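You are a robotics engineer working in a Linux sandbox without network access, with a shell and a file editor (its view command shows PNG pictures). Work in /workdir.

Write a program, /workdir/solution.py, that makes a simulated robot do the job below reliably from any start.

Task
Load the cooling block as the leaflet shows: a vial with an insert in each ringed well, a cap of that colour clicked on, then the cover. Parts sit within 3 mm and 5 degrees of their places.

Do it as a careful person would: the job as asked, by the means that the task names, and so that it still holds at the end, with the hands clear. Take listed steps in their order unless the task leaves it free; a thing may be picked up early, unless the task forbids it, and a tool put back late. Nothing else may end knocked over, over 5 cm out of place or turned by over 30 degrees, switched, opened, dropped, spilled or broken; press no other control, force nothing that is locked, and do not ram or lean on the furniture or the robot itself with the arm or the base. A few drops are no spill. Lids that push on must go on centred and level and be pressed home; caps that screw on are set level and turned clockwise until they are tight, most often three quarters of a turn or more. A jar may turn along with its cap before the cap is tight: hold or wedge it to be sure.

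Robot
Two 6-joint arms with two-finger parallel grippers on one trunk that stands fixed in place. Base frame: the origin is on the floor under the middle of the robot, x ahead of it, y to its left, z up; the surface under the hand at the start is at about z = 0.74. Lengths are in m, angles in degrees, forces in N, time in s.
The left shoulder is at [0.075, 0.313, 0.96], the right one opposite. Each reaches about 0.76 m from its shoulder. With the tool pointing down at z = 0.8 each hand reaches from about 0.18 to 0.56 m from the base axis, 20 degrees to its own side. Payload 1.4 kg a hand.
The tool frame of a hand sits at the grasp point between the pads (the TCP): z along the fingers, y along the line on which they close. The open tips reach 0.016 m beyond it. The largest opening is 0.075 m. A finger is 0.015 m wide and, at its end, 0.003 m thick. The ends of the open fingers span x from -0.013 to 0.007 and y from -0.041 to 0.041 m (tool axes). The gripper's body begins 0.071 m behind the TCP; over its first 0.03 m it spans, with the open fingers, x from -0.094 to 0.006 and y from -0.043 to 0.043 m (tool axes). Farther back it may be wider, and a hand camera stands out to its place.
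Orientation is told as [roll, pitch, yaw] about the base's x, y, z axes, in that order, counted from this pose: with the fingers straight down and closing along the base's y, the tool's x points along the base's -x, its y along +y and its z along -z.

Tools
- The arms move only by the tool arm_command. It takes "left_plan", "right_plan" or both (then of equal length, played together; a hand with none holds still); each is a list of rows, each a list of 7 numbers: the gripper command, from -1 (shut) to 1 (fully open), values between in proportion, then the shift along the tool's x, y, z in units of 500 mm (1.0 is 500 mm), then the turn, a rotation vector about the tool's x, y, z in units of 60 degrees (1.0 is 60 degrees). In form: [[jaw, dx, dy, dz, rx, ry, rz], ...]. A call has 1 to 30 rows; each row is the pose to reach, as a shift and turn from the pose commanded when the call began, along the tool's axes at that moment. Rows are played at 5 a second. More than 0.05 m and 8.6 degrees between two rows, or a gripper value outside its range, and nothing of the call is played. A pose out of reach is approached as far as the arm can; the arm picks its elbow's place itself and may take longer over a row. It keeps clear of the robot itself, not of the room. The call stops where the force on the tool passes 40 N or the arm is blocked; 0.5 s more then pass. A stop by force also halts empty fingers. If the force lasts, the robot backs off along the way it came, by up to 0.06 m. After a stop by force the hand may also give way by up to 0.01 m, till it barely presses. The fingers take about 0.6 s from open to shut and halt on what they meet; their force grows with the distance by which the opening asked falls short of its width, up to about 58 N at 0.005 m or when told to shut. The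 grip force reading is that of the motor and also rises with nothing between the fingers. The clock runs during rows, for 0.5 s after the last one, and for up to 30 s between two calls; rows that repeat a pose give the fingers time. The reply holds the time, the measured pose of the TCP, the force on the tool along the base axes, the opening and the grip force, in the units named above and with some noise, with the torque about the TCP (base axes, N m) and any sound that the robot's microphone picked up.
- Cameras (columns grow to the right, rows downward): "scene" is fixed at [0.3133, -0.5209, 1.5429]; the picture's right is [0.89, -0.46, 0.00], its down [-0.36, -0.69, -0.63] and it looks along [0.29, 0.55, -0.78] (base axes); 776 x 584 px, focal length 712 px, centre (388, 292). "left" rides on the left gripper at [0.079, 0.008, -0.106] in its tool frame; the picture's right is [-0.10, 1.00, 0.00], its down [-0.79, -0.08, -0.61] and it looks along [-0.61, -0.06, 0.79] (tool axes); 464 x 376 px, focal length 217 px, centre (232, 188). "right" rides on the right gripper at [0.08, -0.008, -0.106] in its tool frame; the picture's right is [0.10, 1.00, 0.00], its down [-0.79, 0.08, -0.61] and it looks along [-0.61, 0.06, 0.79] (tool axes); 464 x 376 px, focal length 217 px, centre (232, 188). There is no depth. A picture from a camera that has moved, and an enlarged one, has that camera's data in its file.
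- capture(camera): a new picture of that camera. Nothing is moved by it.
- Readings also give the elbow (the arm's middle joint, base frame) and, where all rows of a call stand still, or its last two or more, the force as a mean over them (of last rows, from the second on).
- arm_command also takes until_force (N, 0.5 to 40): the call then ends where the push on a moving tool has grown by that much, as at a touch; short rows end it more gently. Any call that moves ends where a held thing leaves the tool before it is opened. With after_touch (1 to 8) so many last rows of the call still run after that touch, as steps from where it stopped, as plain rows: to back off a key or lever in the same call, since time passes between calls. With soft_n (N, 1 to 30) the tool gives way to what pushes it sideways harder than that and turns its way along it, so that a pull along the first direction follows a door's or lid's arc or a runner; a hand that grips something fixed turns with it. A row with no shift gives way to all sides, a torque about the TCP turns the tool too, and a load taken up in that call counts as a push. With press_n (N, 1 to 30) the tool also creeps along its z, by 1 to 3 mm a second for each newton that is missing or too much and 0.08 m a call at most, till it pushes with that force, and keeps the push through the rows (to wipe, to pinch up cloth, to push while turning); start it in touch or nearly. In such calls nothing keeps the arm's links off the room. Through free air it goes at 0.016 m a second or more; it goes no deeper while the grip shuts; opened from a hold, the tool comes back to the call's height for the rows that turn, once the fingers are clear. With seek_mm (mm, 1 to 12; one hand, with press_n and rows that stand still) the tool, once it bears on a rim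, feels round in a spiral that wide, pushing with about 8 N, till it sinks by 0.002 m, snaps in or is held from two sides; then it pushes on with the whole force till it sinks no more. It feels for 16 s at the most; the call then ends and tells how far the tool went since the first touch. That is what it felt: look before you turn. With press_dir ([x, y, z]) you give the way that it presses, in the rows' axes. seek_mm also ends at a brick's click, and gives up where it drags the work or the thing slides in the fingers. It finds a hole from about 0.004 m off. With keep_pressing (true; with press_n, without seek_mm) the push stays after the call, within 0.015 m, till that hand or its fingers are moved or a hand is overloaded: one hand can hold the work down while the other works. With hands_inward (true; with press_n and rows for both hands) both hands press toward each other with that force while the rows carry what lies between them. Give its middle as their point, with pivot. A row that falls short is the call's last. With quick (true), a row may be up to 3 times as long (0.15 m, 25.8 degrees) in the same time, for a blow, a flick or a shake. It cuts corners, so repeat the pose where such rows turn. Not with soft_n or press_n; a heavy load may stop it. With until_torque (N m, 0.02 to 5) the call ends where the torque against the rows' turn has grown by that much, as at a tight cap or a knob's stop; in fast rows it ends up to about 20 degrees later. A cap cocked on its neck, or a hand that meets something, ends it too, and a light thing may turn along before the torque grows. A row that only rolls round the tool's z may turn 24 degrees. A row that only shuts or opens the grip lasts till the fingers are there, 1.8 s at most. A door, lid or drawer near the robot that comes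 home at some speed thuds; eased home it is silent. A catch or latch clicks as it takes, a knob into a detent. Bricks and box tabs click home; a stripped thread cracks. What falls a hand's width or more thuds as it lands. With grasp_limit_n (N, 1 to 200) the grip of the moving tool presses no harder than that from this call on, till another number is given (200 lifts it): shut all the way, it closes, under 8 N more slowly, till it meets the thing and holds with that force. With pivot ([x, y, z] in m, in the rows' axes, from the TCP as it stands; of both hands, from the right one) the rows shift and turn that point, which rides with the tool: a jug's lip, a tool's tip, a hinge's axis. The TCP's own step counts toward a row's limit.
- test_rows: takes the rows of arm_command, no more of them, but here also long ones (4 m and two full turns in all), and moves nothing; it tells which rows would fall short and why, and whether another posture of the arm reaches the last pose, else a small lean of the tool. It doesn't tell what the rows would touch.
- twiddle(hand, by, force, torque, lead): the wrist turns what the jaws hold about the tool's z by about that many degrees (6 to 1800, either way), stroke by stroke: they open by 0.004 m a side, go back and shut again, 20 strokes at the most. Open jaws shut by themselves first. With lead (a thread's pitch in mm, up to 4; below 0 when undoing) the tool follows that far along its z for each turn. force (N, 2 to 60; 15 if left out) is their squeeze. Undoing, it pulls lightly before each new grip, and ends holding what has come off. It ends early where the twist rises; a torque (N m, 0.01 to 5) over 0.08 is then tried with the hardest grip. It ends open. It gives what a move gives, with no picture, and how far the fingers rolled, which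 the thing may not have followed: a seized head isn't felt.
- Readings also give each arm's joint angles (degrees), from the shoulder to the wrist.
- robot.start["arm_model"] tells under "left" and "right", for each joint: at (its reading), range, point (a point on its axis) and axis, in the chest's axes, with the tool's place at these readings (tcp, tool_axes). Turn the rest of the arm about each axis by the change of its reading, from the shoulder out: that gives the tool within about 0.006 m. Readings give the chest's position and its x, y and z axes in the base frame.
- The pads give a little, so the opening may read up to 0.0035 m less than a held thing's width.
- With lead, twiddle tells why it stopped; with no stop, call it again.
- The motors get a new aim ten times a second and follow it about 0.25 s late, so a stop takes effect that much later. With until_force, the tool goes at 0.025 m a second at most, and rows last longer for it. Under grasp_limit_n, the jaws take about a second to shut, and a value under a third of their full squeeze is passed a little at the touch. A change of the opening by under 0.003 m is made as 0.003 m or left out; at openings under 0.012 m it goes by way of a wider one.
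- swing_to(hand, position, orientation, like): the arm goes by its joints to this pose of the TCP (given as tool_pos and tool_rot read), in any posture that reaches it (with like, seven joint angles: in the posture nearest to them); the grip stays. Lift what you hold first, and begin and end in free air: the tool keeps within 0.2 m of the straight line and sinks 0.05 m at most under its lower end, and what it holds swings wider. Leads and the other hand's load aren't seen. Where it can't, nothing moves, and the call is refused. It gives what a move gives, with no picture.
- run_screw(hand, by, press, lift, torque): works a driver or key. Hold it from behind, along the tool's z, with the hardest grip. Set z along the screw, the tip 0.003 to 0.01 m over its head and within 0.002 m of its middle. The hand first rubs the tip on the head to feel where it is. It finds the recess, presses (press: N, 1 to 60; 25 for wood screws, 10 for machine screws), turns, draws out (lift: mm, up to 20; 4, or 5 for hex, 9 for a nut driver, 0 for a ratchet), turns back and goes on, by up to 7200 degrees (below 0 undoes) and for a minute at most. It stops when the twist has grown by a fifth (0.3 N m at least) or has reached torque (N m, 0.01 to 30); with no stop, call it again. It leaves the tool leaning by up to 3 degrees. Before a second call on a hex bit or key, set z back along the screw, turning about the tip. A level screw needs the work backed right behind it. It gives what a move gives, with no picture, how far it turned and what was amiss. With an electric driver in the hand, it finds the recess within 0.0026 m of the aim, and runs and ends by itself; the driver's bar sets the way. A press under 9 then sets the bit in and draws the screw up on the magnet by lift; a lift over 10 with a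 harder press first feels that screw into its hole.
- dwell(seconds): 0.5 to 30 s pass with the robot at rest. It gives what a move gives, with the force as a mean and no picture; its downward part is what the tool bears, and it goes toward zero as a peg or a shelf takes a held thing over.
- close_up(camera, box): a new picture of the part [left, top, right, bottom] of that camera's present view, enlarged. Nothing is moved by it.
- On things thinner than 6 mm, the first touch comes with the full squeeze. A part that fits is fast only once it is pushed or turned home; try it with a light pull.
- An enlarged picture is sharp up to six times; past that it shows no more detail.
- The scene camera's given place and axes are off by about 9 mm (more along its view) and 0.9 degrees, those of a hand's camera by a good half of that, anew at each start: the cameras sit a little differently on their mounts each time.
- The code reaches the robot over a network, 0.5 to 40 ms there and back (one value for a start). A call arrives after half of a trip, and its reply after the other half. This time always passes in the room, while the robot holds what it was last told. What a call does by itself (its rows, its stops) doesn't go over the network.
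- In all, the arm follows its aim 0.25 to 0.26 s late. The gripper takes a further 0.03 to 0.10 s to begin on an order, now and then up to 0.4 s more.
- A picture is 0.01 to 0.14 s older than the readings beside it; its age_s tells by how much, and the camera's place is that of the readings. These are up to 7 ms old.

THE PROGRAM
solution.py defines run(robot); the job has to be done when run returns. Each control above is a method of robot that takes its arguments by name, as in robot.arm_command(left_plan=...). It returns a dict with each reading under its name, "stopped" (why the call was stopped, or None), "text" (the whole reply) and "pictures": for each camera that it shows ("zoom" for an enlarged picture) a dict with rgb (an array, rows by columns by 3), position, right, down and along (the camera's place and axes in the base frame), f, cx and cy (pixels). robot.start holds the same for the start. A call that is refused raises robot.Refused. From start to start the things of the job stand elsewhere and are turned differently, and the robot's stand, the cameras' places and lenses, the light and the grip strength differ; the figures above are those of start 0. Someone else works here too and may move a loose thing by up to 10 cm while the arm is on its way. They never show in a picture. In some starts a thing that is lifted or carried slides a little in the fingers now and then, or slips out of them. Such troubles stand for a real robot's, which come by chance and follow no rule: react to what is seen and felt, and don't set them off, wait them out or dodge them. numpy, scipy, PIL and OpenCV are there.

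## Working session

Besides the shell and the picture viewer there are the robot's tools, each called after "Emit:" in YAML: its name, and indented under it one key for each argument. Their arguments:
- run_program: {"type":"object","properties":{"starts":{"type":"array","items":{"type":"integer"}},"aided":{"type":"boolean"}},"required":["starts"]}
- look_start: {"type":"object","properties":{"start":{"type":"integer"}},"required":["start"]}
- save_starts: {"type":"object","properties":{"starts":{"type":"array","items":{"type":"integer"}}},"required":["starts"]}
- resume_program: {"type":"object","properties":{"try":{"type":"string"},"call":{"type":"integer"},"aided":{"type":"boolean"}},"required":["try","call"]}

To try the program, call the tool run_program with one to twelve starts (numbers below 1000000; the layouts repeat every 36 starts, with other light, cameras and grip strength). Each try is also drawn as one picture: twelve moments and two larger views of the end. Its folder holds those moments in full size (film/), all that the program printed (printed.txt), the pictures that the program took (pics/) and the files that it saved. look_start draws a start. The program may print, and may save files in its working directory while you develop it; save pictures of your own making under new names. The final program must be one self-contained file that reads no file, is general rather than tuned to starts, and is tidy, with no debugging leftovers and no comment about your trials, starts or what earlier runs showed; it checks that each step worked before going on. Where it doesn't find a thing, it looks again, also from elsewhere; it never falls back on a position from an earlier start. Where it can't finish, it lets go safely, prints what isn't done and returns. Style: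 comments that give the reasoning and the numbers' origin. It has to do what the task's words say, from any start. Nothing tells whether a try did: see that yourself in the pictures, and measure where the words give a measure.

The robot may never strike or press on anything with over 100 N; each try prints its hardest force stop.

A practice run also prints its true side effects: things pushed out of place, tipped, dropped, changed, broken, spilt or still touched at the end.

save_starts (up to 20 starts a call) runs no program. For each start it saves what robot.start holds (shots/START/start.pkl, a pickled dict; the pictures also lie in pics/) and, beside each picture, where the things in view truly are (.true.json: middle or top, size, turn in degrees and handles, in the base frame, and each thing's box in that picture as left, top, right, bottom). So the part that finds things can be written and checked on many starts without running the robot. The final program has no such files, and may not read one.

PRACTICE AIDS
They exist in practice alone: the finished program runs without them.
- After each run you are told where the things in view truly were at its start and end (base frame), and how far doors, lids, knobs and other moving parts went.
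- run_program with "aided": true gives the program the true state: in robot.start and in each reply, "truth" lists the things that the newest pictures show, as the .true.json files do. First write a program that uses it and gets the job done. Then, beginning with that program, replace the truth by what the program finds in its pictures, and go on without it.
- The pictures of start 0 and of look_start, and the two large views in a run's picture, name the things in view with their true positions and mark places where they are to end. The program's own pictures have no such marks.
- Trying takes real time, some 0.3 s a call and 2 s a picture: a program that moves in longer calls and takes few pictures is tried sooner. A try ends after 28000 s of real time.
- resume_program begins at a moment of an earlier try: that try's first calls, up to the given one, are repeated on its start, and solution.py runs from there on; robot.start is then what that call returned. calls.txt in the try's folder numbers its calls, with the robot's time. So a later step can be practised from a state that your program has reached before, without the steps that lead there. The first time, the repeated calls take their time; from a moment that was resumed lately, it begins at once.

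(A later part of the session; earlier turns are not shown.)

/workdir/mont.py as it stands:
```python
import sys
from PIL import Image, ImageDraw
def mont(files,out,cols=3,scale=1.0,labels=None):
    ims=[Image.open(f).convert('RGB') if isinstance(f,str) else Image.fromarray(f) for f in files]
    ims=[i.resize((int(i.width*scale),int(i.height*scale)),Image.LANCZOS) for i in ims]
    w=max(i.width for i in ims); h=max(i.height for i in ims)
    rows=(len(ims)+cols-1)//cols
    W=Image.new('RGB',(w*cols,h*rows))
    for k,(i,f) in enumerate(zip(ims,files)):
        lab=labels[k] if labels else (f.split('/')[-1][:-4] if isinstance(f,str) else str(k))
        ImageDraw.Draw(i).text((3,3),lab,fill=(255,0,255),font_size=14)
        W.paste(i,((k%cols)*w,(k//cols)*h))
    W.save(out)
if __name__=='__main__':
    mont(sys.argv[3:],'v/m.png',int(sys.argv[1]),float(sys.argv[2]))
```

```bash
cd /workdir && cat src/k_job.py; cat dev.py lg.py
```

```text
# ---------------------------------------------------------------- the job

ATTEMPTS = 8  # at each step


def pale_in_mouth(view, vial):
    """How pale it is just inside a vial's mouth, where the rim of an insert would be."""
    rim = 3.3 * MM * circle(36)
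    rim = rim[rim @ (view.eye - vial.top) < 0]  # its far side isn't hidden by the glass
    points = vial.top + rim[:, None] - np.linspace(0, 3 * MM, 7)[:, None] * UP
    return np.median(sample(view.rgb, view.project(points)).min(2).max(1))


class Job(Lookout):
    """The left hand loads the small parts and the right one the cover, while the other hand's camera watches."""

    def __init__(self, robot):
        super().__init__(robot)
        self.last_seen = None  # where a part went missing or was put down
        self.mishaps = 0  # in the present step
        self.chance = np.random.default_rng(0)

    # -- taking and putting down

    def hide_nearer(self, view, part):
        for other in self.bench.parts:
            if other.kind is not COVER and norm(other.middle - view.eye) < norm(part.middle - view.eye) - 12 * MM:
                view.hide(apply(other.T, other.hull()), 0.5 * MM)

    def lose(self, part, why):
        self.last_seen = part.middle
        if part in self.bench.parts:
            self.bench.parts.remove(part)
        raise Trouble(why)

    def look_at(self, arm, grasp, near):
        """Finds a part again from the hand above it, and tells whether the grasp still suits it."""
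        part, kind = grasp.part, grasp.part.kind
        view = self.look(arm, part.middle, 0.11 if kind is COVER else 0.07)
        anchored = kind is not COVER and self.anchor(arm, view, part.middle)
        self.hide_nearer(view, part)
        first = Part(kind, part.T, self.bench)
        height = 2.5 * MM if near and not anchored else 0.5 * MM  # only from near does its size tell its distance
        for loose in (0.7, 2.5, 0.7):
            fit = part.fit([view], loose, height * max(loose, 1))
            part.T = fit.T
            if fit.share > 0.7 and loose < 1:
                break
        self.log("look", part.kind.name, anchored, fit.share, fit.visible, difference(fit.T, first.T) * 1000)
        if kind is not COVER:
            turned = part.reversed().fit([view], 0.7, height)
            self.log("reversed", turned.evidence - fit.evidence)
            fit = turned if turned.evidence > fit.evidence + 10 else fit
        if fit.share < 0.5:
            part.T = first.T
            self.lose(part, "it isn't where it was")
        part.T = fit.T
        if kind is not COVER:  # it rests where it did, so a change of height is the arm's error
            lift = (first.middle[2] - part.middle[2]) * UP
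            part.T = shifted(part.T, lift)
            arm.trust(view, shifted(view.camera, lift))
        return part.axis @ first.axis > 0 and grasp.gap() > -1.5 * MM

    def pick(self, arm, grasp):
        """Takes a part, unless a closer look shows that it needs another grasp; tells whether it did."""
        part, kind = grasp.part, grasp.part.kind
        self.log("== pick", kind.name, "az", azimuth_of(grasp.tool) / DEG, "lean", lean_of(grasp.tool) / DEG, grasp.opening,
                 grasp.pad * 1000, "gap", grasp.gap() * 1000, "cost", grasp.cost)
        self.make_room(arm, grasp.tool)
        arm.opening = grasp.opening
        arm.travel(grasp.tool)
        if not self.look_at(arm, grasp, near=False):
            return False
        hover = arm.above(grasp.tool, max(part.top[2], part.prism().top) + 5 * MM)
        arm.move(shifted(hover, (arm.tool[2, 3] - hover[2, 3]) * UP), hover, step=8 * MM)
        if not self.look_at(arm, grasp, near=True):
            return False
        arm.settle(shifted(grasp.tool, (hover[2, 3] - grasp.tool[2, 3]) * UP), 1.5 * MM, 4 * MM)
        arm.move(grasp.tool, step=6 * MM, touching=True)
        if arm.tool[2, 3] > grasp.tool[2, 3] + 5 * MM:
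            self.lose(part, "the fingers met something on the way down")
        arm.settle(grasp.tool, 1.2 * MM, 1.0 * MM, tries=2)
        self.log("at grasp", difference(grasp.tool, arm.tool) * 1000)
        # The grip on anything as thin as an insert ignores the limit, so it is eased by asking for less.
        arm.set_jaws(grasp.width - (2.7 if grasp.width < 8 * MM else 4.5) * MM, 6, grasp_limit_n=kind.force)
        self.log("grip", arm.width * 1000)
        if not arm.gripping or arm.width > grasp.width + 2 * MM:
            self.lose(part, "the jaws didn't close on it")
        arm.held, arm.grip, arm.snapped = part, grasp.grip_at(arm.tool), False
        self.bench.parts.remove(part)
        arm.move(shifted(arm.tool, 22 * MM * UP), step=3 * MM, touching=True)  # slowly out of its hole
        return True

    def let_go(self, arm):
        part, arm.held = arm.held, None
        self.last_seen = apply(arm.tool @ arm.grip, part.kind.length / 2 * UP)
        arm.set_jaws(max(arm.width, 2 * part.kind.radius) + 10 * MM)
        arm.move(shifted(arm.tool, 30 * MM * UP), step=6 * MM)

    def spots(self, arm):
        """Places on the free mat between the robot and the block."""
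        side = np.sign(arm.shoulder[1])
        return [np.array([x, self.bench.block[1, 3] + side * y, TABLE_Z]) for x, y in ((0.33, 0.12), (0.29, 0.08), (0.31, -0.02))]

    def set_down(self, arm):
        """Puts the held part on the mat, so that it can be taken in a better way."""
        T = way_down(arm, arm.held, arm.grip, lean_of(arm.tool), self.spots(arm))
        if T is None:
            raise Trouble("there is no place to put it down")
        self.log("set down", T[:3, 3] * 1000, "az", azimuth_of(T) / DEG, "lean", lean_of(T) / DEG, (T @ arm.grip)[:3, 2])
        self.make_room(arm, T)
        arm.travel(T)
        arm.move(shifted(T, 8 * MM * UP), step=8 * MM)
        arm.touch_down(T)
        self.log("down", difference(arm.tool, T) * 1000)
        self.let_go(arm)

    def plan(self, arm, parts, mouth, host):
        """The cheapest grasp on any of these parts, and whether the part can go straight from it into its place."""
        best, least = None, np.inf
        # A little chance in the costs keeps a grasp that has failed from being tried over and over.
        grasps = [(grasp.cost + self.mishaps * self.chance.random(), grasp) for part in parts for grasp in grasps_for(arm, part)]
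        grasps.sort(key=lambda pair: pair[0])
        lean = lean_of
        ways = [(0, True, lambda g: way_in(arm, g.part, g.grip, mouth, host, strained=False)),
                (4, True, lambda g: way_in(arm, g.part, g.grip, mouth, host, strained=True))]
        ways += [(10 + 6 * worst, False, lambda g, worst=worst: way_down(arm, g.part, g.grip, lean(g.tool), self.spots(arm), worst))
                 for worst in (0, 1, 2)]
        for extra, direct, way in ways:
            for cost, grasp in grasps:
                if cost + extra >= least:
                    break
                if way(grasp) is not None and arm.reaches(grasp.tool):
                    best, least = (grasp, direct), cost + extra
        if not best:
            self.lose(parts[0], "there is no way to take it")
        return best

    def fetch(self, arm, kind, mouth, host):
        """Takes a part so that it can go into its place; one that lies badly for that goes by way of the mat."""
        for _ in range(6):
            parts, self.last_seen = self.find(kind, self.last_seen), None
            grasp, direct = self.plan(arm, parts, mouth, host)
            if self.pick(arm, grasp):
                if direct:
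                    return
                self.set_down(arm)
        raise Trouble("it couldn't be taken the right way up")

    # -- putting in

    def measure(self, arm, mouth, host):
        """Finds the held part, and the vial that it goes to, from both hands."""
        part = arm.held
        if not arm.gripping:
            raise Trouble("it has left the hand")
        part.T = arm.tool @ arm.grip
        apart = norm(part.at(0) - mouth)
        views = self.look_both(arm, (mouth + part.at(part.kind.grip_height / 2)) / 2 - 5 * MM * UP,
                               0.11 if part.kind is COVER else 0.047 + apart / 2)
        part.T = arm.tool @ arm.grip
        for view in views:
            self.hide_nearer(view, part)
        unhidden = [view.hidden for view in views]
        for view in views if part.kind is INSERT else ():  # the vial's rim would pass for its foot
            view.hide(apply(host.T, host.kind.surface(2 * MM)), 1 * MM)
        fit = part.fit_held(views, arm.tool)
        self.log("held", fit.shares, fit.visible, difference(inverse(arm.tool) @ fit.T, arm.grip) * 1000)
        if part.kind in (VIAL, INSERT) and apart > 10 * MM:  # both its ends are in sight
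            turned = part.reversed().fit_held(views, arm.tool)
            self.log("reversed", turned.evidence - fit.evidence)
            fit = turned if turned.evidence > fit.evidence + 20 else fit
        if fit.share < 0.45:
            raise Trouble("it doesn't show in the hand as it should")
        part.T, arm.grip = fit.T, inverse(arm.tool) @ fit.T
        if not part.upright:
            raise Trouble("it isn't upright in the hand")
        if host and part.at(0)[2] > mouth[2] - 2 * MM:  # a vial has some play in its well
            for view, hidden in zip(views, unhidden):
                view.hidden = hidden | view.shadow(apply(part.T, part.hull()))
            freedom = motions(np.eye(3), [0.3 * MM, 0.3 * MM, 0], [1 * DEG, 1 * DEG, 0])
            host.T = host.squared(host.at(0))
            fit = fit_outline(host, host.T, views, freedom, host.at(9 * MM), 2 * MM)
            self.log("vial", fit.shares, fit.visible, difference(fit.T, host.T) * 1000)
            if fit.share < 0.35:
                raise Trouble("the vial doesn't show in its well")
            host.T = fit.T

    def tool_to_put(self, arm, foot):
        return arm.held.squared(foot) @ inverse(arm.grip)

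    def guide(self, arm, mouth, host):
        """Brings the held part's foot past the rim of its place.

        The arm comes to rest about 0.7 mm off however often it is corrected, which is more than the
        parts' play. So it tries: aimed 6 mm past the rim it presses with a few newtons at most, and
        the pictures tell whether the part went in.
        """
        part = arm.held
        for k in range(30):
            self.measure(arm, mouth, host)
            mouth = host.top if host else mouth
            low, high = np.array(part.rim_heights()) - mouth[2]
            off = norm(flat(part.at(0) - mouth))
            self.log("error", (part.at(0) - mouth) * 1000, "turn", difference(part.T, part.squared(mouth))[3:] / DEG, arm.force)
            if high < -2.5 * MM and off < 3.5 * MM:
                self.log("in after", k)
                return mouth
            over, touch, inside = (self.tool_to_put(arm, mouth + z * MM * UP) for z in (3, 1, -6))
            if low < 0.5 * MM:
                arm.move(shifted(arm.tool, (3 * MM - low) * UP), over, step=2 * MM)
            if off < 2.2 * MM and low < 7 * MM:
                arm.move(touch, inside, step=1.5 * MM, touching=True)
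            elif low > 7 * MM:
                arm.move(shifted(over, (low - 3 * MM) * UP), over, step=6 * MM)
            elif low >= 0.5 * MM:
                arm.move(over, step=3 * MM)
        raise Trouble("it doesn't go in")

    def press_home(self, arm, host):
        """Pushes the held cap on, a little harder each time, till it is heard or seen to snap."""
        q, point = arm.q, arm.held.top
        for force in (6, 12, 16, 19, 22, 25, 28):
            arm.push(q, point, [force - 2, force])
            self.log("push", force, arm.snapped, arm.force)
            if arm.snapped:
                break
        else:
            self.measure(arm, host.top, host)
            arm.snapped = arm.held.at(0)[2] < host.top[2] - 7.4 * MM  # a loose cap stops at 7 mm
        arm.push(arm.q, point, [force / 2, 0])
        if not arm.snapped:
            raise Trouble("it didn't snap on")

    def deliver(self, arm, mouth, host):
        part = arm.held
        self.watch(self.other(arm))
        ways = (way_in(arm, part, arm.grip, mouth, host, strained) for strained in (False, True))
        T = next((T for T in ways if T is not None), None)
        if T is None:
            raise Trouble("as it is held it can't be put in")
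        self.log("way in: az", azimuth_of(T) / DEG, "lean", lean_of(T) / DEG)
        arm.travel(T)
        mouth = self.guide(arm, mouth, host)
        home = self.tool_to_put(arm, mouth - depth_for(part, arm.tool, arm.grip) * UP)
        if part.kind in CAPS.values():
            self.press_home(arm, host)
        elif part.kind is COVER:
            arm.touch_down(home)
        else:
            arm.move(home, step=3 * MM, touching=True)
        self.log("down", ((arm.tool @ arm.grip)[:3, 3] - mouth) * 1000, arm.force)
        self.let_go(arm)

    # -- checking

    def place_of(self, kind, colour):
        """The middle of the rim that a part goes past, and the vial whose rim that is."""
        if kind is COVER:
            return self.bench.block[:3, 3], None
        if kind is VIAL:
            return apply(self.bench.block, WELLS[self.bench.rings[colour]]), None
        return self.loaded[colour][0].top, self.loaded[colour][0]

    def confirm(self, arm, kind, colour):
        """Looks whether a part sits in its place, and notes it if so."""
        bench = self.bench
        mouth, host = self.place_of(kind, colour)
        if kind is COVER:
            part = Cover(shifted(bench.block, -kind.depth * UP), bench)
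        else:  # a vial stands on its well's floor, an insert on its vial's; a cap's skirt reaches down over the neck
            sunk = {VIAL: mouth[2] - HOLE_FLOOR_Z, INSERT: 42.5 * MM}.get(kind, kind.depth)
            part = Part(kind, axis_frame(host.axis if host else UP, mouth - sunk * (host.axis if host else UP)), bench)
        views = self.look_both(arm, part.at(kind.length - 20 * MM), 0.08 if kind is COVER else 0.048)
        if kind is INSERT:
            self.log("insert shows", pale_in_mouth(views[0], host))
            seen = pale_in_mouth(views[0], host) > 95  # amber glass gives about 35 of 255, an insert about 190
        else:
            sign = part.knob() if kind is COVER else part  # the cover's own edges are too faint to be sure of
            for view in views:
                self.hide_nearer(view, sign)
            fit = sign.fit(views, 0.5, 0.7 * MM)
            off = difference(fit.T, sign.T)
            self.log("placed", fit.shares, fit.visible, off * 1000)
            if kind is VIAL:
                self.log("empty shows", pale_in_mouth(views[0], Part(kind, fit.T, bench)))
            seen = fit.share > 0.55 and norm(off[:2]) < 2.5 * MM and abs(off[2]) < 2 * MM and norm(off[3:]) < 3 * DEG
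            if seen and kind in CAPS.values() and not arm.snapped:  # it only lies on the vial: it must be taken again
                bench.parts = [other for other in bench.parts if other.kind is not kind] + [Part(kind, fit.T, bench)]
                return False
        if seen:
            bench.parts = [other for other in bench.parts if other.kind is not kind or norm(other.middle - part.middle) > 10 * MM]
            bench.parts.append(part)
            self.loaded.setdefault(colour, []).append(part)
            self.last_seen = None
        return seen

    def recover(self, arm, kind, colour, put_down):
        """Brings the hand into free air after a mishap; tells whether the part has got to its place even so."""
        if arm.held and (arm.snapped or not arm.gripping):
            self.let_go(arm)
        elif not arm.held:
            arm.set_jaws(max(arm.width + 4 * MM, 2 * kind.radius + 6 * MM))
        arm.rise()
        self.follow_block(self.other(arm))
        if arm.held:
            if put_down:
                self.set_down(arm)
            return False
        mouth = self.place_of(kind, colour)[0]
        return self.visit(arm, flat(mouth) + (CLEAR_Z + 30 * MM) * UP, 0, 28) and self.confirm(arm, kind, colour)

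    def complete(self, name, kind, colour=None):
        """One step of the leaflet, tried till it shows as done."""
        arm = self.right if kind is COVER else self.left
        arm.snapped = False
        for attempt in range(ATTEMPTS):
            self.mishaps = attempt
            try:
                if attempt and self.recover(arm, kind, colour, put_down=attempt % 2 == 0):
                    return
                if not arm.held:
                    self.fetch(arm, kind, *self.place_of(kind, colour))
                self.deliver(arm, *self.place_of(kind, colour))
                if self.confirm(arm, kind, colour):
                    return
                print(f"{name}: it doesn't show in its place")
            except (Trouble, self.robot.Refused) as trouble:
                print(f"{name}: {trouble}")
                self.log("TROUBLE", name, trouble)
        raise Trouble(f"{ATTEMPTS} attempts failed")

    def prepare(self):
        for attempt in range(3):
            try:
                self.get_bearings()
                break
            except (Trouble, self.robot.Refused) as trouble:
                print(f"measuring: {trouble}")
        else:
            raise Trouble("the block couldn't be measured")
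        self.survey_for_cover(self.beside_block(0, -0.2))
        self.watch(self.right)

    def finish(self):
        """Puts down what a hand still holds, and takes both hands away."""
        for arm in (self.right, self.left):
            for step in ([self.set_down] if arm.held else []) + [self.park]:
                try:
                    step(arm)
                except (Trouble, self.robot.Refused) as trouble:
                    print(f"clearing the {arm.side} hand: {trouble}")

    def steps(self):
        """The leaflet's order: all vials, all inserts, all caps, the cover. The well farthest from the left hand comes first."""
        colours = ("yellow", "green", "red")
        return ([(f"the vial in the {colour} well", VIAL, colour) for colour in colours] +
                [(f"the insert in the {colour} well", INSERT, colour) for colour in colours] +
                [(f"the {colour} cap", CAPS[colour], colour) for colour in colours] + [("the cover", COVER, None)])


def run(robot):
    job = Job(robot)
    to_do = job.steps()
    try:
        job.prepare()
        while to_do:
            job.complete(*to_do[0])
            to_do.pop(0)
    except (Trouble, robot.Refused) as trouble:
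        print(f"Stopped: {trouble}. Not done: {'; '.join(step[0] for step in to_do)}.")
    job.finish()
    if not to_do:
        print("The block is loaded and covered.")
"""dev wrapper: logging, overlays, checkpoints"""
import traceback,time,os,re,pickle,copyreg,builtins
import numpy as np,cv2
import core,harness,viz
np.set_printoptions(precision=2,suppress=True,linewidth=200)
KINDS={k.name:k for k in [*core.STOCK,core.COVER,core.KNOB]}
def kind(n): return KINDS[n]
copyreg.pickle(core.Kind,lambda k:(kind,(k.name,)))
def fmt(a):
    if isinstance(a,(float,np.floating)): return f'{a:.3g}' if abs(a)<1 else f'{a:.1f}'
    return re.sub(r'np.float\d+\(([-\d.e]+)\)',lambda m:f'{float(m.group(1)):.3g}',str(a))
def hook(robot,out='.'):
    f=open(out+'/log.txt','w')
    def log(self,*a): print(f'[{getattr(robot,"n",0)}]',*map(fmt,a),file=f,flush=True)
    core.Lookout.log=log
    if not hasattr(core,'_fo'): core._fo=core.fit_outline; core._cf=core.Cover.fit
    os.makedirs(out+'/fits',exist_ok=True); cnt=[0]
    def show(shape,fit,views):
        ims=[viz.draw(v,[(shape.outline(fit.T,v)[0],(0,255,255))],1.5) for v in views]; cnt[0]+=1
        cv2.imwrite(f'{out}/fits/{getattr(robot,"n",0):04d}_{cnt[0]:03d}.jpg',np.hstack(ims)[...,::-1],[cv2.IMWRITE_JPEG_QUALITY,80])
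    def fit_outline(shape,T,views,*a,**k):
        fit=core._fo(shape,T,views,*a,**k)
        if len(views)<=2 and not isinstance(shape,(core.Board,core.Cover)): show(shape,fit,views)
        return fit
    def cfit(self,views,*a,**k):
        fit=core._cf(self,views,*a,**k); show(self,fit,views); return fit
    core.fit_outline=fit_outline; core.Cover.fit=cfit
    return f
def bind(job,r):
    job.robot=job.left.robot=job.right.robot=r
def dump(job,r,k):
    bind(job,None); pickle.dump((job,k),open(f'ck_{k}_{r.n}.pkl','wb')); bind(job,r)
def run(robot,ck=None,steps=None,then=None):
    r=harness.Logged(robot); f=hook(r); data=record(r); t0=time.time(); job=None
    try:
        if ck:
            job,k0=pickle.load(open(ck,'rb')); bind(job,r); r.n=int(ck.split('_')[-1][:-4])
        else:
            job=core.Job(r); job.prepare(); k0=0
        if then: then(job,r)
        for k,step in enumerate(job.steps()):
            if k<k0 or (steps is not None and k not in steps): continue
            dump(job,r,k); job.log('#### step',k,step[0],round(time.time()-t0)); job.complete(*step)
        print('done',r.n,round(time.time()-t0))
    except Exception: print(traceback.format_exc()[-500:]); traceback.print_exc(file=f)
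    finally:
        try:
            if job: job.finish()
        except Exception: print(traceback.format_exc()[-300:])
        r.save(); f.close(); pickle.dump(data,open('fits.pkl','wb'))

# ---- a data set of fits, for tuning offline
import copy
def record(robot):
    data=[]; depth=[0]
    if not hasattr(core,'_orig'): core._orig={(c,n):c.__dict__[n] for c,n in ((core.Part,'fit'),(core.Part,'fit_held'),(core.Cover,'fit_held'),(core.View,'__init__'))}
    def init(self,*a): core._orig[core.View,'__init__'](self,*a); self.call=(robot.n,a[2] if len(a)>2 else 1.0)
    core.View.__init__=init
    def wrap(cls,name,f):
        def g(self,views,*a,**k):
            import sys
            who=sys._getframe(1).f_code.co_name
            before=copy.copy(self); before.bench=copy.copy(self.bench); before.bench.parts=[]; before.bench.board=copy.copy(self.bench.board)
            vs=[(v.call,v.camera.copy(),np.packbits(v.hidden>0)) for v in views]
            depth[0]+=1
            try: fit=f(self,views,*a,**k)
            finally: depth[0]-=1
            if not depth[0] and who in ('look_at','measure','confirm'): data.append(dict(n=robot.n,who=who,name=name,part=before,views=vs,a=a,k=k,fit=fit))
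            return fit
        setattr(cls,name,g)
    for (c,n),f in core._orig.items():
        if c is not core.View: wrap(c,n,f)
    wrap(core.Cover,'fit',core.Cover.fit)
    return data
def views_of(replay,item):
    vs=[]
    for call,cam,hid in item['views']:
        call,cast=call if isinstance(call,tuple) else (call,1.0)
        v=core.View(replay.reply(call-1)['pictures']['zoom'],cam,cast); v.hidden=np.unpackbits(hid)[:v.hidden.size].reshape(v.hidden.shape); vs.append(v)
    return vs
import sys,re,glob
d=sorted(glob.glob(f'runs/*_start{sys.argv[1]}'))[-1] if sys.argv[1].isdigit() else sys.argv[1]
a,b=(int(sys.argv[2]),int(sys.argv[3])) if len(sys.argv)>3 else (0,10**9)
skip=sys.argv[4] if len(sys.argv)>4 else 'XXXX'
for l in open(d+'/log.txt'):
    m=re.match(r'\[(\d+)\]',l)
    if m and not a<=int(m.group(1))<=b: continue
    if re.search(skip,l): continue
    print(re.sub(r'\s+',' ',l).replace('[ ','[').replace(' ]',']')[:200])
```

```bash
cd /workdir && python lg.py 116 0 10000 'board|error|vial \[|held|at grasp|grip ' | tail -130
```

```text
[150] in after 2 
[151] down [-0.98 -0.88 -17.26] [0.9 0.7 0.9] 
[155] placed [0.83 0.64] [111 131] [0.38 0.32 0.19 -0.33 -4.71 0.] 
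[155] empty shows 47.0 
[155] #### step 3 the insert in the yellow well 104 
[155] == pick insert az -8.0 lean 28.0 0.0179 [1. 0. 13.] gap 25.5 cost 0 
[158] look insert True 0.989 [94] [-0.71 1.29 0.26 -5.31 -6. 0.] 
[158] reversed -22 
[160] look insert True 0.835 [109] [-0.55 -0.94 0.4 -4.33 -4.24 0.] 
[160] reversed -12 
[165] way in: az -29.2 lean 27.6 
[169] reversed -47 
[175] in after 2 
[176] down [-0.43 -0.34 -28.81] [0.4 0.3 0.4] 
[180] insert shows 228.5 
[180] #### step 4 the insert in the green well 125 
[180] == pick insert az -18.7 lean 28.0 0.0179 [1. 0. 13.] gap 19.2 cost 0 
[183] look insert True 1.0 [93] [-0.79 0.19 0.31 -5.37 -3.9 0.] 
[183] reversed -26 
[185] look insert True 0.959 [97] [-0.27 0.17 0.41 -3.49 -2.39 0.] 
[185] reversed -21 
[190] way in: az -35.2 lean 27.3 
[194] reversed -39 
[200] in after 2 
[201] down [0.91 1.41 -29.88] [1.4 -0.7 0.6] 
[205] insert shows 195.0 
[205] #### step 5 the insert in the red well 142 
[205] == pick insert az -13.6 lean 28.0 0.0179 [1. 0. 13.] gap 25.9 cost 0 
[208] look insert True 1.0 [92] [-0.26 0.04 -0.06 2.25 -9.47 0.] 
[208] reversed -26 
[210] look insert True 0.958 [96] [0.07 -0.08 0.03 -3.15 -6.02 0.] 
[210] reversed -21 
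[213] way in: az -27.9 lean 27.4 
[217] reversed -28 
[223] in after 2 
[224] down [1.09 -0.24 -29.24] [-0.5 -0.6 0.2] 
[228] insert shows 222.0 
[228] #### step 6 the yellow cap 158 
[228] == pick yellow cap az -9.6 lean 28.0 0.0256 [3.5 0. 13.] gap 6.3 cost 1.0 
[231] look yellow cap True 0.821 [78] [0.54 0.95 -0.32 -4.74 1.07 0.] 
[231] reversed 17 
[231] == pick yellow cap az 30.4 lean 35.0 0.0256 [3.5 0. 13.] gap 6.0 cost 2.2 
[233] look yellow cap True 0.961 [77] [-0.79 -1.95 0.68 6.96 -10.57 0.] 
[233] reversed 0 
[235] look yellow cap True 0.947 [57] [1.82 0.89 -0.26 4.88 -8.13 0.] 
[235] reversed 23 
[235] == pick yellow cap az -9.5 lean 20.0 0.0256 [1. 0. 13.] gap 4.2 cost 0.993 
[238] look yellow cap True 0.824 [74] [-1.43 -0.15 -0.45 1.2 4.15 -0.] 
[238] reversed 21 
[238] == pick yellow cap az -9.6 lean 35.0 0.0256 [3.5 0. 13.] gap 6.4 cost 1.6 
[240] look yellow cap True 0.961 [77] [-0.74 -0.76 0.41 -5.64 -8.88 0.] 
[240] reversed 18 
[240] == pick yellow cap az -9.8 lean 28.0 0.0256 [3.5 0. 13.] gap 6.2 cost 1.0 
[242] look yellow cap True 0.821 [78] [1.14 -0.29 -0.06 2.09 2.62 -0.] 
[242] reversed 15 
[242] == pick yellow cap az -9.6 lean 45.0 0.0256 [3.5 0. 13.] gap 6.5 cost 2.4 
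[244] look yellow cap True 0.938 [64] [-0.29 0.28 0.22 -3.64 -11.14 0.] 
[244] reversed 27 
[244] TROUBLE the yellow cap it couldn't be taken the right way up 
[250] placed [0.02 0.02] [105 105] [0.09 -1.22 -1.24 3.6 -1.08 0.] 
[250] == pick yellow cap az -9.7 lean 28.0 0.0256 [3.5 0. 13.] gap 6.3 cost 1.0 
[253] look yellow cap True 0.835 [79] [1.22 -0.58 -0.17 1.7 4.87 0.] 
[253] reversed 12 
[253] == pick yellow cap az -29.6 lean 45.0 0.0256 [3.5 0. 13.] gap 6.7 cost 2.8 
[255] look yellow cap True 0.953 [64] [0.36 0.9 -0.02 -6.58 -7.25 0.] 
[255] reversed 4 
[257] look yellow cap True 1.0 [62] [-0.67 0.48 0.37 -7.79 -10.3 -0.] 
[257] reversed 37 
[257] == pick yellow cap az -9.7 lean 28.0 0.0256 [3.5 0. 13.] gap 6.3 cost 1.0 
[260] look yellow cap True 0.821 [78] [1.18 -1.54 -0.09 3.75 4.78 0.] 
[260] reversed 15 
[260] == pick yellow cap az -9.8 lean 45.0 0.0256 [3.5 0. 13.] gap 6.6 cost 2.4 
[262] look yellow cap True 0.961 [77] [-0.66 0.13 0.5 -1.45 -11.46 -0.] 
[262] reversed 22 
[262] == pick yellow cap az -9.8 lean 20.0 0.0256 [1. 0. 13.] gap 4.2 cost 0.998 
[264] look yellow cap True 0.773 [75] [1.7 0.68 -0.42 -2.25 4.99 -0.] 
[264] reversed 24 
[264] == pick yellow cap az 10.2 lean 35.0 0.0256 [3.5 0. 13.] gap 6.1 cost 1.9 
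[266] look yellow cap True 0.958 [71] [-0.6 -1.38 0.32 -0.16 -10.19 -0.] 
[266] reversed -9 
[268] look yellow cap True 1.0 [56] [1.72 0.47 -0.27 1.85 -8.77 -0.] 
[268] reversed 14 
[268] TROUBLE the yellow cap it couldn't be taken the right way up 
[275] placed [0.01 0.05] [105 105] [0.52 -0.56 -0.78 0.2 -0.06 0.] 
[275] == pick yellow cap az -29.6 lean 28.0 0.0256 [3.5 0. 13.] gap 6.4 cost 1.3 
[278] look yellow cap True 0.816 [76] [-0.91 -0.81 -0.5 2.55 5.17 0.] 
[278] reversed -6 
[280] look yellow cap True 0.91 [78] [-0.17 0.96 0.09 1.52 6.44 0.] 
[280] reversed -4 
[285] way in: az -29.1 lean 28.0 
[295] in after 2 
[296] push 6 False [0.5 -1. 6.3] 
[297] push 12 False [-1.4 0.3 10.3] 
[298] push 16 True [0.2 0.4 14.7] 
[299] down [1.07 0.77 -7.03] [2.3 -1.4 0.4] 
[303] placed [0.96 0.96] [105 105] [0.24 -0.09 0.19 0.97 0.41 -0.] 
[303] #### step 7 the green cap 230 
[303] == pick green cap az -15.7 lean 28.0 0.0256 [3.5 0. 13.] gap 5.8 cost 1.0 
[306] look green cap True 0.789 [76] [1. -0.24 -0.31 -2.9 1.35 0.] 
[306] reversed -6 
[308] look green cap True 0.833 [78] [-0.2 -0.17 0.18 -3.51 -3.56 -0.] 
[308] reversed 10 
[314] way in: az -35.2 lean 28.1 
[324] in after 2 
[325] push 6 False [0.8 -0.9 5.8] 
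[326] push 12 False [-0.9 0.5 10.9] 
[327] push 16 True [0.3 -0.2 12.9] 
[328] down [-1. -1.16 -6.66] [-2.1 1.1 0.3] 
[332] placed [0.85 0.95] [105 105] [-0.43 0.19 0.15 6.58 -5.72 0.] 
[332] #### step 8 the red cap 253 
[332] == pick red cap az -21.2 lean 28.0 0.0256 [3.5 0. 13.] gap 5.9 cost 1.0 
[335] look red cap True 0.792 [77] [1.01 -0.22 -0.47 -1.54 1.18 0.] 
[335] reversed -10 
[337] look red cap True 0.821 [78] [-0.02 -0.02 -0.06 -0.38 -1. 0.] 
[337] reversed 9 
[342] way in: az -27.8 lean 28.4 
[360] in after 4 
[361] push 6 False [0.7 -1. 4.6] 
[362] push 12 False [1.5 -0.4 9.5] 
[363] push 16 True [-0.3 0.1 12.7] 
[364] down [-2.63 0.23 -7.14] [-0.7 0.2 0.] 
[368] placed [0.91 0.98] [105 105] [-1.82 0.88 0.17 1.79 -23.24 0.] 
[368] #### step 9 the cover 279 
[368] == pick cover az 16.8 lean 28.0 0.0276 [1. 0. 13.] gap 83.3 cost 0 
[370] look cover False 0.838 [537] [-0.68 -0.83 -0.32 -2.91 1.2 -4.83] 
[372] look cover False 0.789 [535] [-0.12 0.76 -0.01 1.3 -4.2 1.12] 
[382] way in: az 21.9 lean 32.4 
[399] in after 4 
[401] down [2.12 0.85 -17.55] [0.7 1.8 -1.2] 
[405] placed [0.95 0.75] [106 106] [0.41 0.78 -0.21 0.28 7.34 -0.] 
```

```bash
cd /workdir && python lg.py 137 0 10000 'board|error|vial \[|held|at grasp|grip ' | tail -50; echo; python lg.py 91 0 10000 'board|error|vial \[|held|at grasp|grip ' | tail -50
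```

```text
[104] reversed -77 
[111] way in: az -23.3 lean 28.4 
[115] reversed -50 
[129] in after 4 
[130] down [-0.42 -0.45 -16.98] [0.4 0.6 -0.4] 
[134] placed [0.81 0.64] [118 138] [-0.03 0.29 0.12 -3.53 -3.26 0.] 
[134] empty shows 48.5 
[134] #### step 2 the vial in the red well 87 
[134] == pick vial az 2.2 lean 28.0 0.0247 [1. 0. 13.] gap 22.3 cost 0 
[137] look vial True 0.944 [108] [-0.48 -0.63 0.77 5.85 6.1 0.] 
[137] reversed -71 
[139] look vial True 0.908 [119] [0.12 0.02 0.47 -0.35 5.9 0.] 
[139] reversed -74 
[144] way in: az -14.7 lean 28.0 
[148] reversed -68 
[154] in after 2 
[155] down [0.09 -1.69 -15.66] [1. -0.7 1.3] 
[159] placed [0.78 0.67] [119 130] [-0.34 0.39 0.09 -1.3 3.1 0.] 
[159] empty shows 44.0 
[159] #### step 3 the insert in the yellow well 106 
[169] survey [0.54 0.29 0.74] True [('insert', 1, [0.521, 0.229, 0.769]), ('insert', 1, [0.521, 0.274, 0.77]), ('red cap', 1, [0.481, 0.23, 0.753]), ('yellow cap', 1, [0.482, 0.32, 0.753]), ('green ca
[172] TROUBLE the insert in the yellow well the right arm can't reach [0.36 -0.33 0.98] 
[182] insert shows 37.5 
[192] survey [0.54 0.29 0.74] True [('insert', 1, [0.521, 0.231, 0.769]), ('insert', 1, [0.521, 0.276, 0.77]), ('red cap', 1, [0.481, 0.232, 0.752]), ('yellow cap', 1, [0.482, 0.322, 0.753]), ('green 
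[195] TROUBLE the insert in the yellow well the right arm can't reach [0.36 -0.33 0.98] 
[205] insert shows 39.0 
[215] survey [0.54 0.29 0.74] True [('insert', 1, [0.521, 0.23, 0.769]), ('insert', 1, [0.522, 0.275, 0.77]), ('red cap', 1, [0.481, 0.23, 0.752]), ('yellow cap', 1, [0.483, 0.32, 0.753]), ('green cap
[218] TROUBLE the insert in the yellow well the right arm can't reach [0.36 -0.33 0.98] 
[228] insert shows 37.5 
[238] survey [0.54 0.29 0.74] True [('insert', 1, [0.521, 0.23, 0.769]), ('insert', 1, [0.521, 0.275, 0.77]), ('red cap', 1, [0.481, 0.23, 0.752]), ('yellow cap', 1, [0.482, 0.32, 0.753]), ('green cap
[241] TROUBLE the insert in the yellow well the right arm can't reach [0.36 -0.33 0.98] 
[251] insert shows 36.0 
[261] survey [0.54 0.29 0.74] True [('insert', 1, [0.521, 0.229, 0.769]), ('insert', 1, [0.522, 0.275, 0.769]), ('red cap', 1, [0.481, 0.23, 0.752]), ('yellow cap', 1, [0.483, 0.32, 0.752]), ('green c
[264] TROUBLE the insert in the yellow well the right arm can't reach [0.36 -0.33 0.98] 
[274] insert shows 36.0 
[284] survey [0.54 0.29 0.74] True [('insert', 1, [0.521, 0.23, 0.769]), ('insert', 1, [0.521, 0.275, 0.77]), ('red cap', 1, [0.481, 0.23, 0.752]), ('yellow cap', 1, [0.482, 0.32, 0.753]), ('green cap
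[287] TROUBLE the insert in the yellow well the right arm can't reach [0.36 -0.33 0.98] 
[297] insert shows 34.0 
[307] survey [0.54 0.29 0.74] True [('insert', 1, [0.521, 0.229, 0.769]), ('insert', 1, [0.521, 0.274, 0.77]), ('red cap', 1, [0.481, 0.23, 0.753]), ('yellow cap', 1, [0.482, 0.32, 0.753]), ('green ca
[310] TROUBLE the insert in the yellow well the right arm can't reach [0.36 -0.33 0.98] 
[320] insert shows 35.0 
[330] survey [0.54 0.29 0.74] True [('insert', 1, [0.521, 0.229, 0.769]), ('insert', 1, [0.522, 0.274, 0.769]), ('red cap', 1, [0.481, 0.23, 0.752]), ('yellow cap', 1, [0.483, 0.32, 0.752]), ('green c
[333] TROUBLE the insert in the yellow well the right arm can't reach [0.36 -0.33 0.98] 
Traceback (most recent call last): 
 File "/workdir/dev.py", line 43, in run 
 dump(job,r,k); job.log('#### step',k,step[0],round(time.time()-t0)); job.complete(*step) 
 ~~~~~~~~~~~~^^^^^^^ 
 File "/workdir/core.py", line 2074, in complete 
 raise Trouble(f"{ATTEMPTS} attempts failed") 
core.Trouble: 8 attempts failed 

[95] #### step 1 the vial in the green well 58 
[95] == pick vial az -12.1 lean 32.0 0.0247 [1. 0. 13.] gap 13.7 cost 0.333 
[98] look vial True 0.915 [106] [0.5 0.2 -0.22 -0.08 3.44 0.] 
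[98] reversed -67 
[100] look vial True 0.964 [112] [0.11 0.04 0.01 0.32 5.28 0.] 
[100] reversed -75 
[103] way in: az -35.3 lean 32.3 
[107] reversed -80 
[126] in after 6 
[127] down [0.46 0.9 -16.85] [-0.4 -1.2 0.9] 
[131] placed [0.85 0.65] [114 138] [-0.25 -0.18 0.05 5.03 1.72 0.] 
[131] empty shows 63.0 
[131] #### step 2 the vial in the red well 94 
[131] == pick vial az -79.9 lean 28.0 0.0318 [1. 0. 13.] gap 6.1 cost 4.2 
[132] TROUBLE the vial in the red well the left arm can't reach [0.57 0.06 0.85] 
[138] placed [0.01 0.1] [100 130] [0.98 0.63 -0.02 -0.39 0.54 0.] 
[138] empty shows 219.0 
[138] == pick vial az -79.9 lean 28.0 0.0318 [1. 0. 13.] gap 6.1 cost 4.2 
[139] TROUBLE the vial in the red well the left arm can't reach [0.57 0.06 0.85] 
[145] placed [0.01 0.06] [95 118] [0.71 0.74 -0.34 7.88 10.65 0.] 
[145] empty shows 89.5 
[145] == pick vial az -79.9 lean 28.0 0.0318 [1. 0. 13.] gap 6.1 cost 4.2 
[146] TROUBLE the vial in the red well the left arm can't reach [0.57 0.06 0.85] 
[152] placed [0.04 0.07] [96 137] [-0.77 -1.47 0.54 -0.57 0.03 0.] 
[152] empty shows 78.0 
[152] == pick vial az -79.9 lean 28.0 0.0318 [1. 0. 13.] gap 6.1 cost 4.2 
[153] TROUBLE the vial in the red well the left arm can't reach [0.57 0.06 0.85] 
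[159] placed [0.02 0.07] [96 139] [-0.97 -1.03 0.07 -2.35 -7.14 0.] 
[159] empty shows 81.0 
[159] == pick vial az -79.9 lean 28.0 0.0318 [1. 0. 13.] gap 6.1 cost 4.2 
[160] TROUBLE the vial in the red well the left arm can't reach [0.57 0.06 0.85] 
[166] placed [0.08 0.08] [97 136] [0.64 0.68 0.33 -7.27 -1.99 0.] 
[166] empty shows 92.5 
[166] == pick vial az -79.9 lean 28.0 0.0318 [1. 0. 13.] gap 6.1 cost 4.2 
[166] TROUBLE the vial in the red well the left arm can't reach [0.57 0.06 0.85] 
[172] placed [0.02 0.08] [96 138] [-1.27 -1.39 0.02 1.2 2.04 0.] 
[172] empty shows 83.0 
[172] == pick vial az -79.9 lean 28.0 0.0318 [1. 0. 13.] gap 6.1 cost 4.2 
[172] TROUBLE the vial in the red well the left arm can't reach [0.57 0.06 0.85] 
[179] placed [0.02 0.07] [97 136] [0.12 0.91 0.31 -2.37 -4.09 0.] 
[179] empty shows 80.0 
[179] == pick vial az -79.9 lean 28.0 0.0318 [1. 0. 13.] gap 6.1 cost 4.2 
[180] TROUBLE the vial in the red well the left arm can't reach [0.57 0.06 0.85] 
Traceback (most recent call last): 
 File "/workdir/dev.py", line 43, in run 
 dump(job,r,k); job.log('#### step',k,step[0],round(time.time()-t0)); job.complete(*step) 
 ~~~~~~~~~~~~^^^^^^^ 
 File "/workdir/core.py", line 2074, in complete 
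 raise Trouble(f"{ATTEMPTS} attempts failed") 
core.Trouble: 8 attempts failed 
```

```bash
cd /workdir && python sf.py runs/023_start116 231,233,235,308 2 1.0 && ls runs/023_start116/fits | sed -n 1,400p | grep -E '^023[135]|^0308' ; cat sf.py
```

```text
0231_081.jpg
0231_082.jpg
0233_083.jpg
0233_084.jpg
0235_085.jpg
0235_086.jpg
0308_127.jpg
0308_128.jpg
import sys,glob
from mont import mont
d=sys.argv[1]; fs=[]
for n in sys.argv[2].split(','):
    g=sorted(glob.glob(f'{d}/fits/{int(n.split(":")[0]):04d}_*.jpg')); fs+=[g[int(n.split(':')[1])]] if ':' in n else g[:1]
mont(fs,'v/m.png',int(sys.argv[3]) if len(sys.argv)>3 else 1,float(sys.argv[4]) if len(sys.argv)>4 else 1)
```

```bash
cd /workdir && python lg.py 137 0 103 'board|error|vial \[|held|at grasp|grip ' ; grep -n 'survey' runs/023_start137/log.txt | head -3; sed -n 165,176p runs/023_start137/calls.txt | cut -c1-260
```

```text
[13] fingers left 0.959 [-2.34 0.42 1.3 0. 0. -10.44] 
[25] block [537.6 89.46 766.] -90.1 7 
[32] fingers right 0.883 [-1.21 4.97 3.89 0. 0. 12.22] 
[52] cover [0.54 -0.11 0.74] (array([541.65, -78.14, 743.87]), 13.773831552955924, 4.77) 
[56] #### step 0 the vial in the yellow well 23 
[65] survey [0.54 0.29 0.74] True [('vial', 1, [0.565, 0.229, 0.771]), ('vial', 1, [0.566, 0.274, 0.77]), ('vial', 1, [0.566, 0.319, 0.77]), ('insert', 1, [0.521, 0.23, 0.769]), ('insert', 1, [0.521, 
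[65] == pick vial az -8.0 lean 28.0 0.0247 [1. 0. 13.] gap 17.4 cost 0 
[67] look vial True 0.872 [109] [-0.79 0.4 0.3 6.08 2.63 0.] 
[67] reversed -60 
[69] look vial True 0.866 [127] [-0.09 0.01 0.19 -5.38 5.55 -0.] 
[69] reversed -64 
[72] way in: az -17.4 lean 28.6 
[76] reversed -82 
[94] in after 5 
[95] down [0.47 -0.37 -17.27] [-0.4 0.3 1.] 
[99] placed [0.89 0.96] [105 90] [0.37 0.24 0.01 -1.74 -2.73 0.] 
[99] empty shows 44.0 
[99] #### step 1 the vial in the green well 60 
[99] == pick vial az -3.1 lean 28.0 0.0247 [1. 0. 13.] gap 19.0 cost 0 
[102] look vial True 0.857 [105] [-0.23 -0.42 -0.23 0.85 1.48 -0.] 
[102] reversed -56 
Traceback (most recent call last): 
 File "/workdir/dev.py", line 43, in run 
 dump(job,r,k); job.log('#### step',k,step[0],round(time.time()-t0)); job.complete(*step) 
 ~~~~~~~~~~~~^^^^^^^ 
 File "/workdir/core.py", line 2074, in complete 
 raise Trouble(f"{ATTEMPTS} attempts failed") 
core.Trouble: 8 attempts failed 
6:[65] survey [0.54 0.29 0.74] True [('vial', 1, [0.565, 0.229, 0.771]), ('vial', 1, [0.566, 0.274, 0.77]), ('vial', 1, [0.566, 0.319, 0.77]), ('insert', 1, [0.521, 0.23, 0.769]), ('insert', 1, [0.521, 0.275, 0.769]), ('red cap', 1, [0.48, 0.23, 0.752]), ('yellow cap', 1, [0.482, 0.32, 0.752]), ('green cap', 1, [0.479, 0.288, 0.752])]
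83:[169] survey [0.54 0.29 0.74] True [('insert', 1, [0.521, 0.229, 0.769]), ('insert', 1, [0.521, 0.274, 0.77]), ('red cap', 1, [0.481, 0.23, 0.753]), ('yellow cap', 1, [0.482, 0.32, 0.753]), ('green cap', 1, [0.48, 0.288, 0.753])]
86:[192] survey [0.54 0.29 0.74] True [('insert', 1, [0.521, 0.231, 0.769]), ('insert', 1, [0.521, 0.276, 0.77]), ('red cap', 1, [0.481, 0.232, 0.752]), ('yellow cap', 1, [0.482, 0.322, 0.753]), ('green cap', 1, [0.48, 0.29, 0.753])]
165 184.8 s dwell
166 184.8 s close_up
167 185.8 s swing_to
168 186.8 s dwell
169 186.9 s close_up
170 190.1 s swing_to
171 191.1 s dwell
172 191.1 s close_up
173 192.3 s arm_command
174 193.0 s swing_to
175 194.0 s dwell
176 195.1 s arm_command
```

```bash
cd /workdir && python sf.py runs/023_start116 231:0,231:1,235:0,235:1,308:0,308:1 2 0.9
```

```text
(no output)
```

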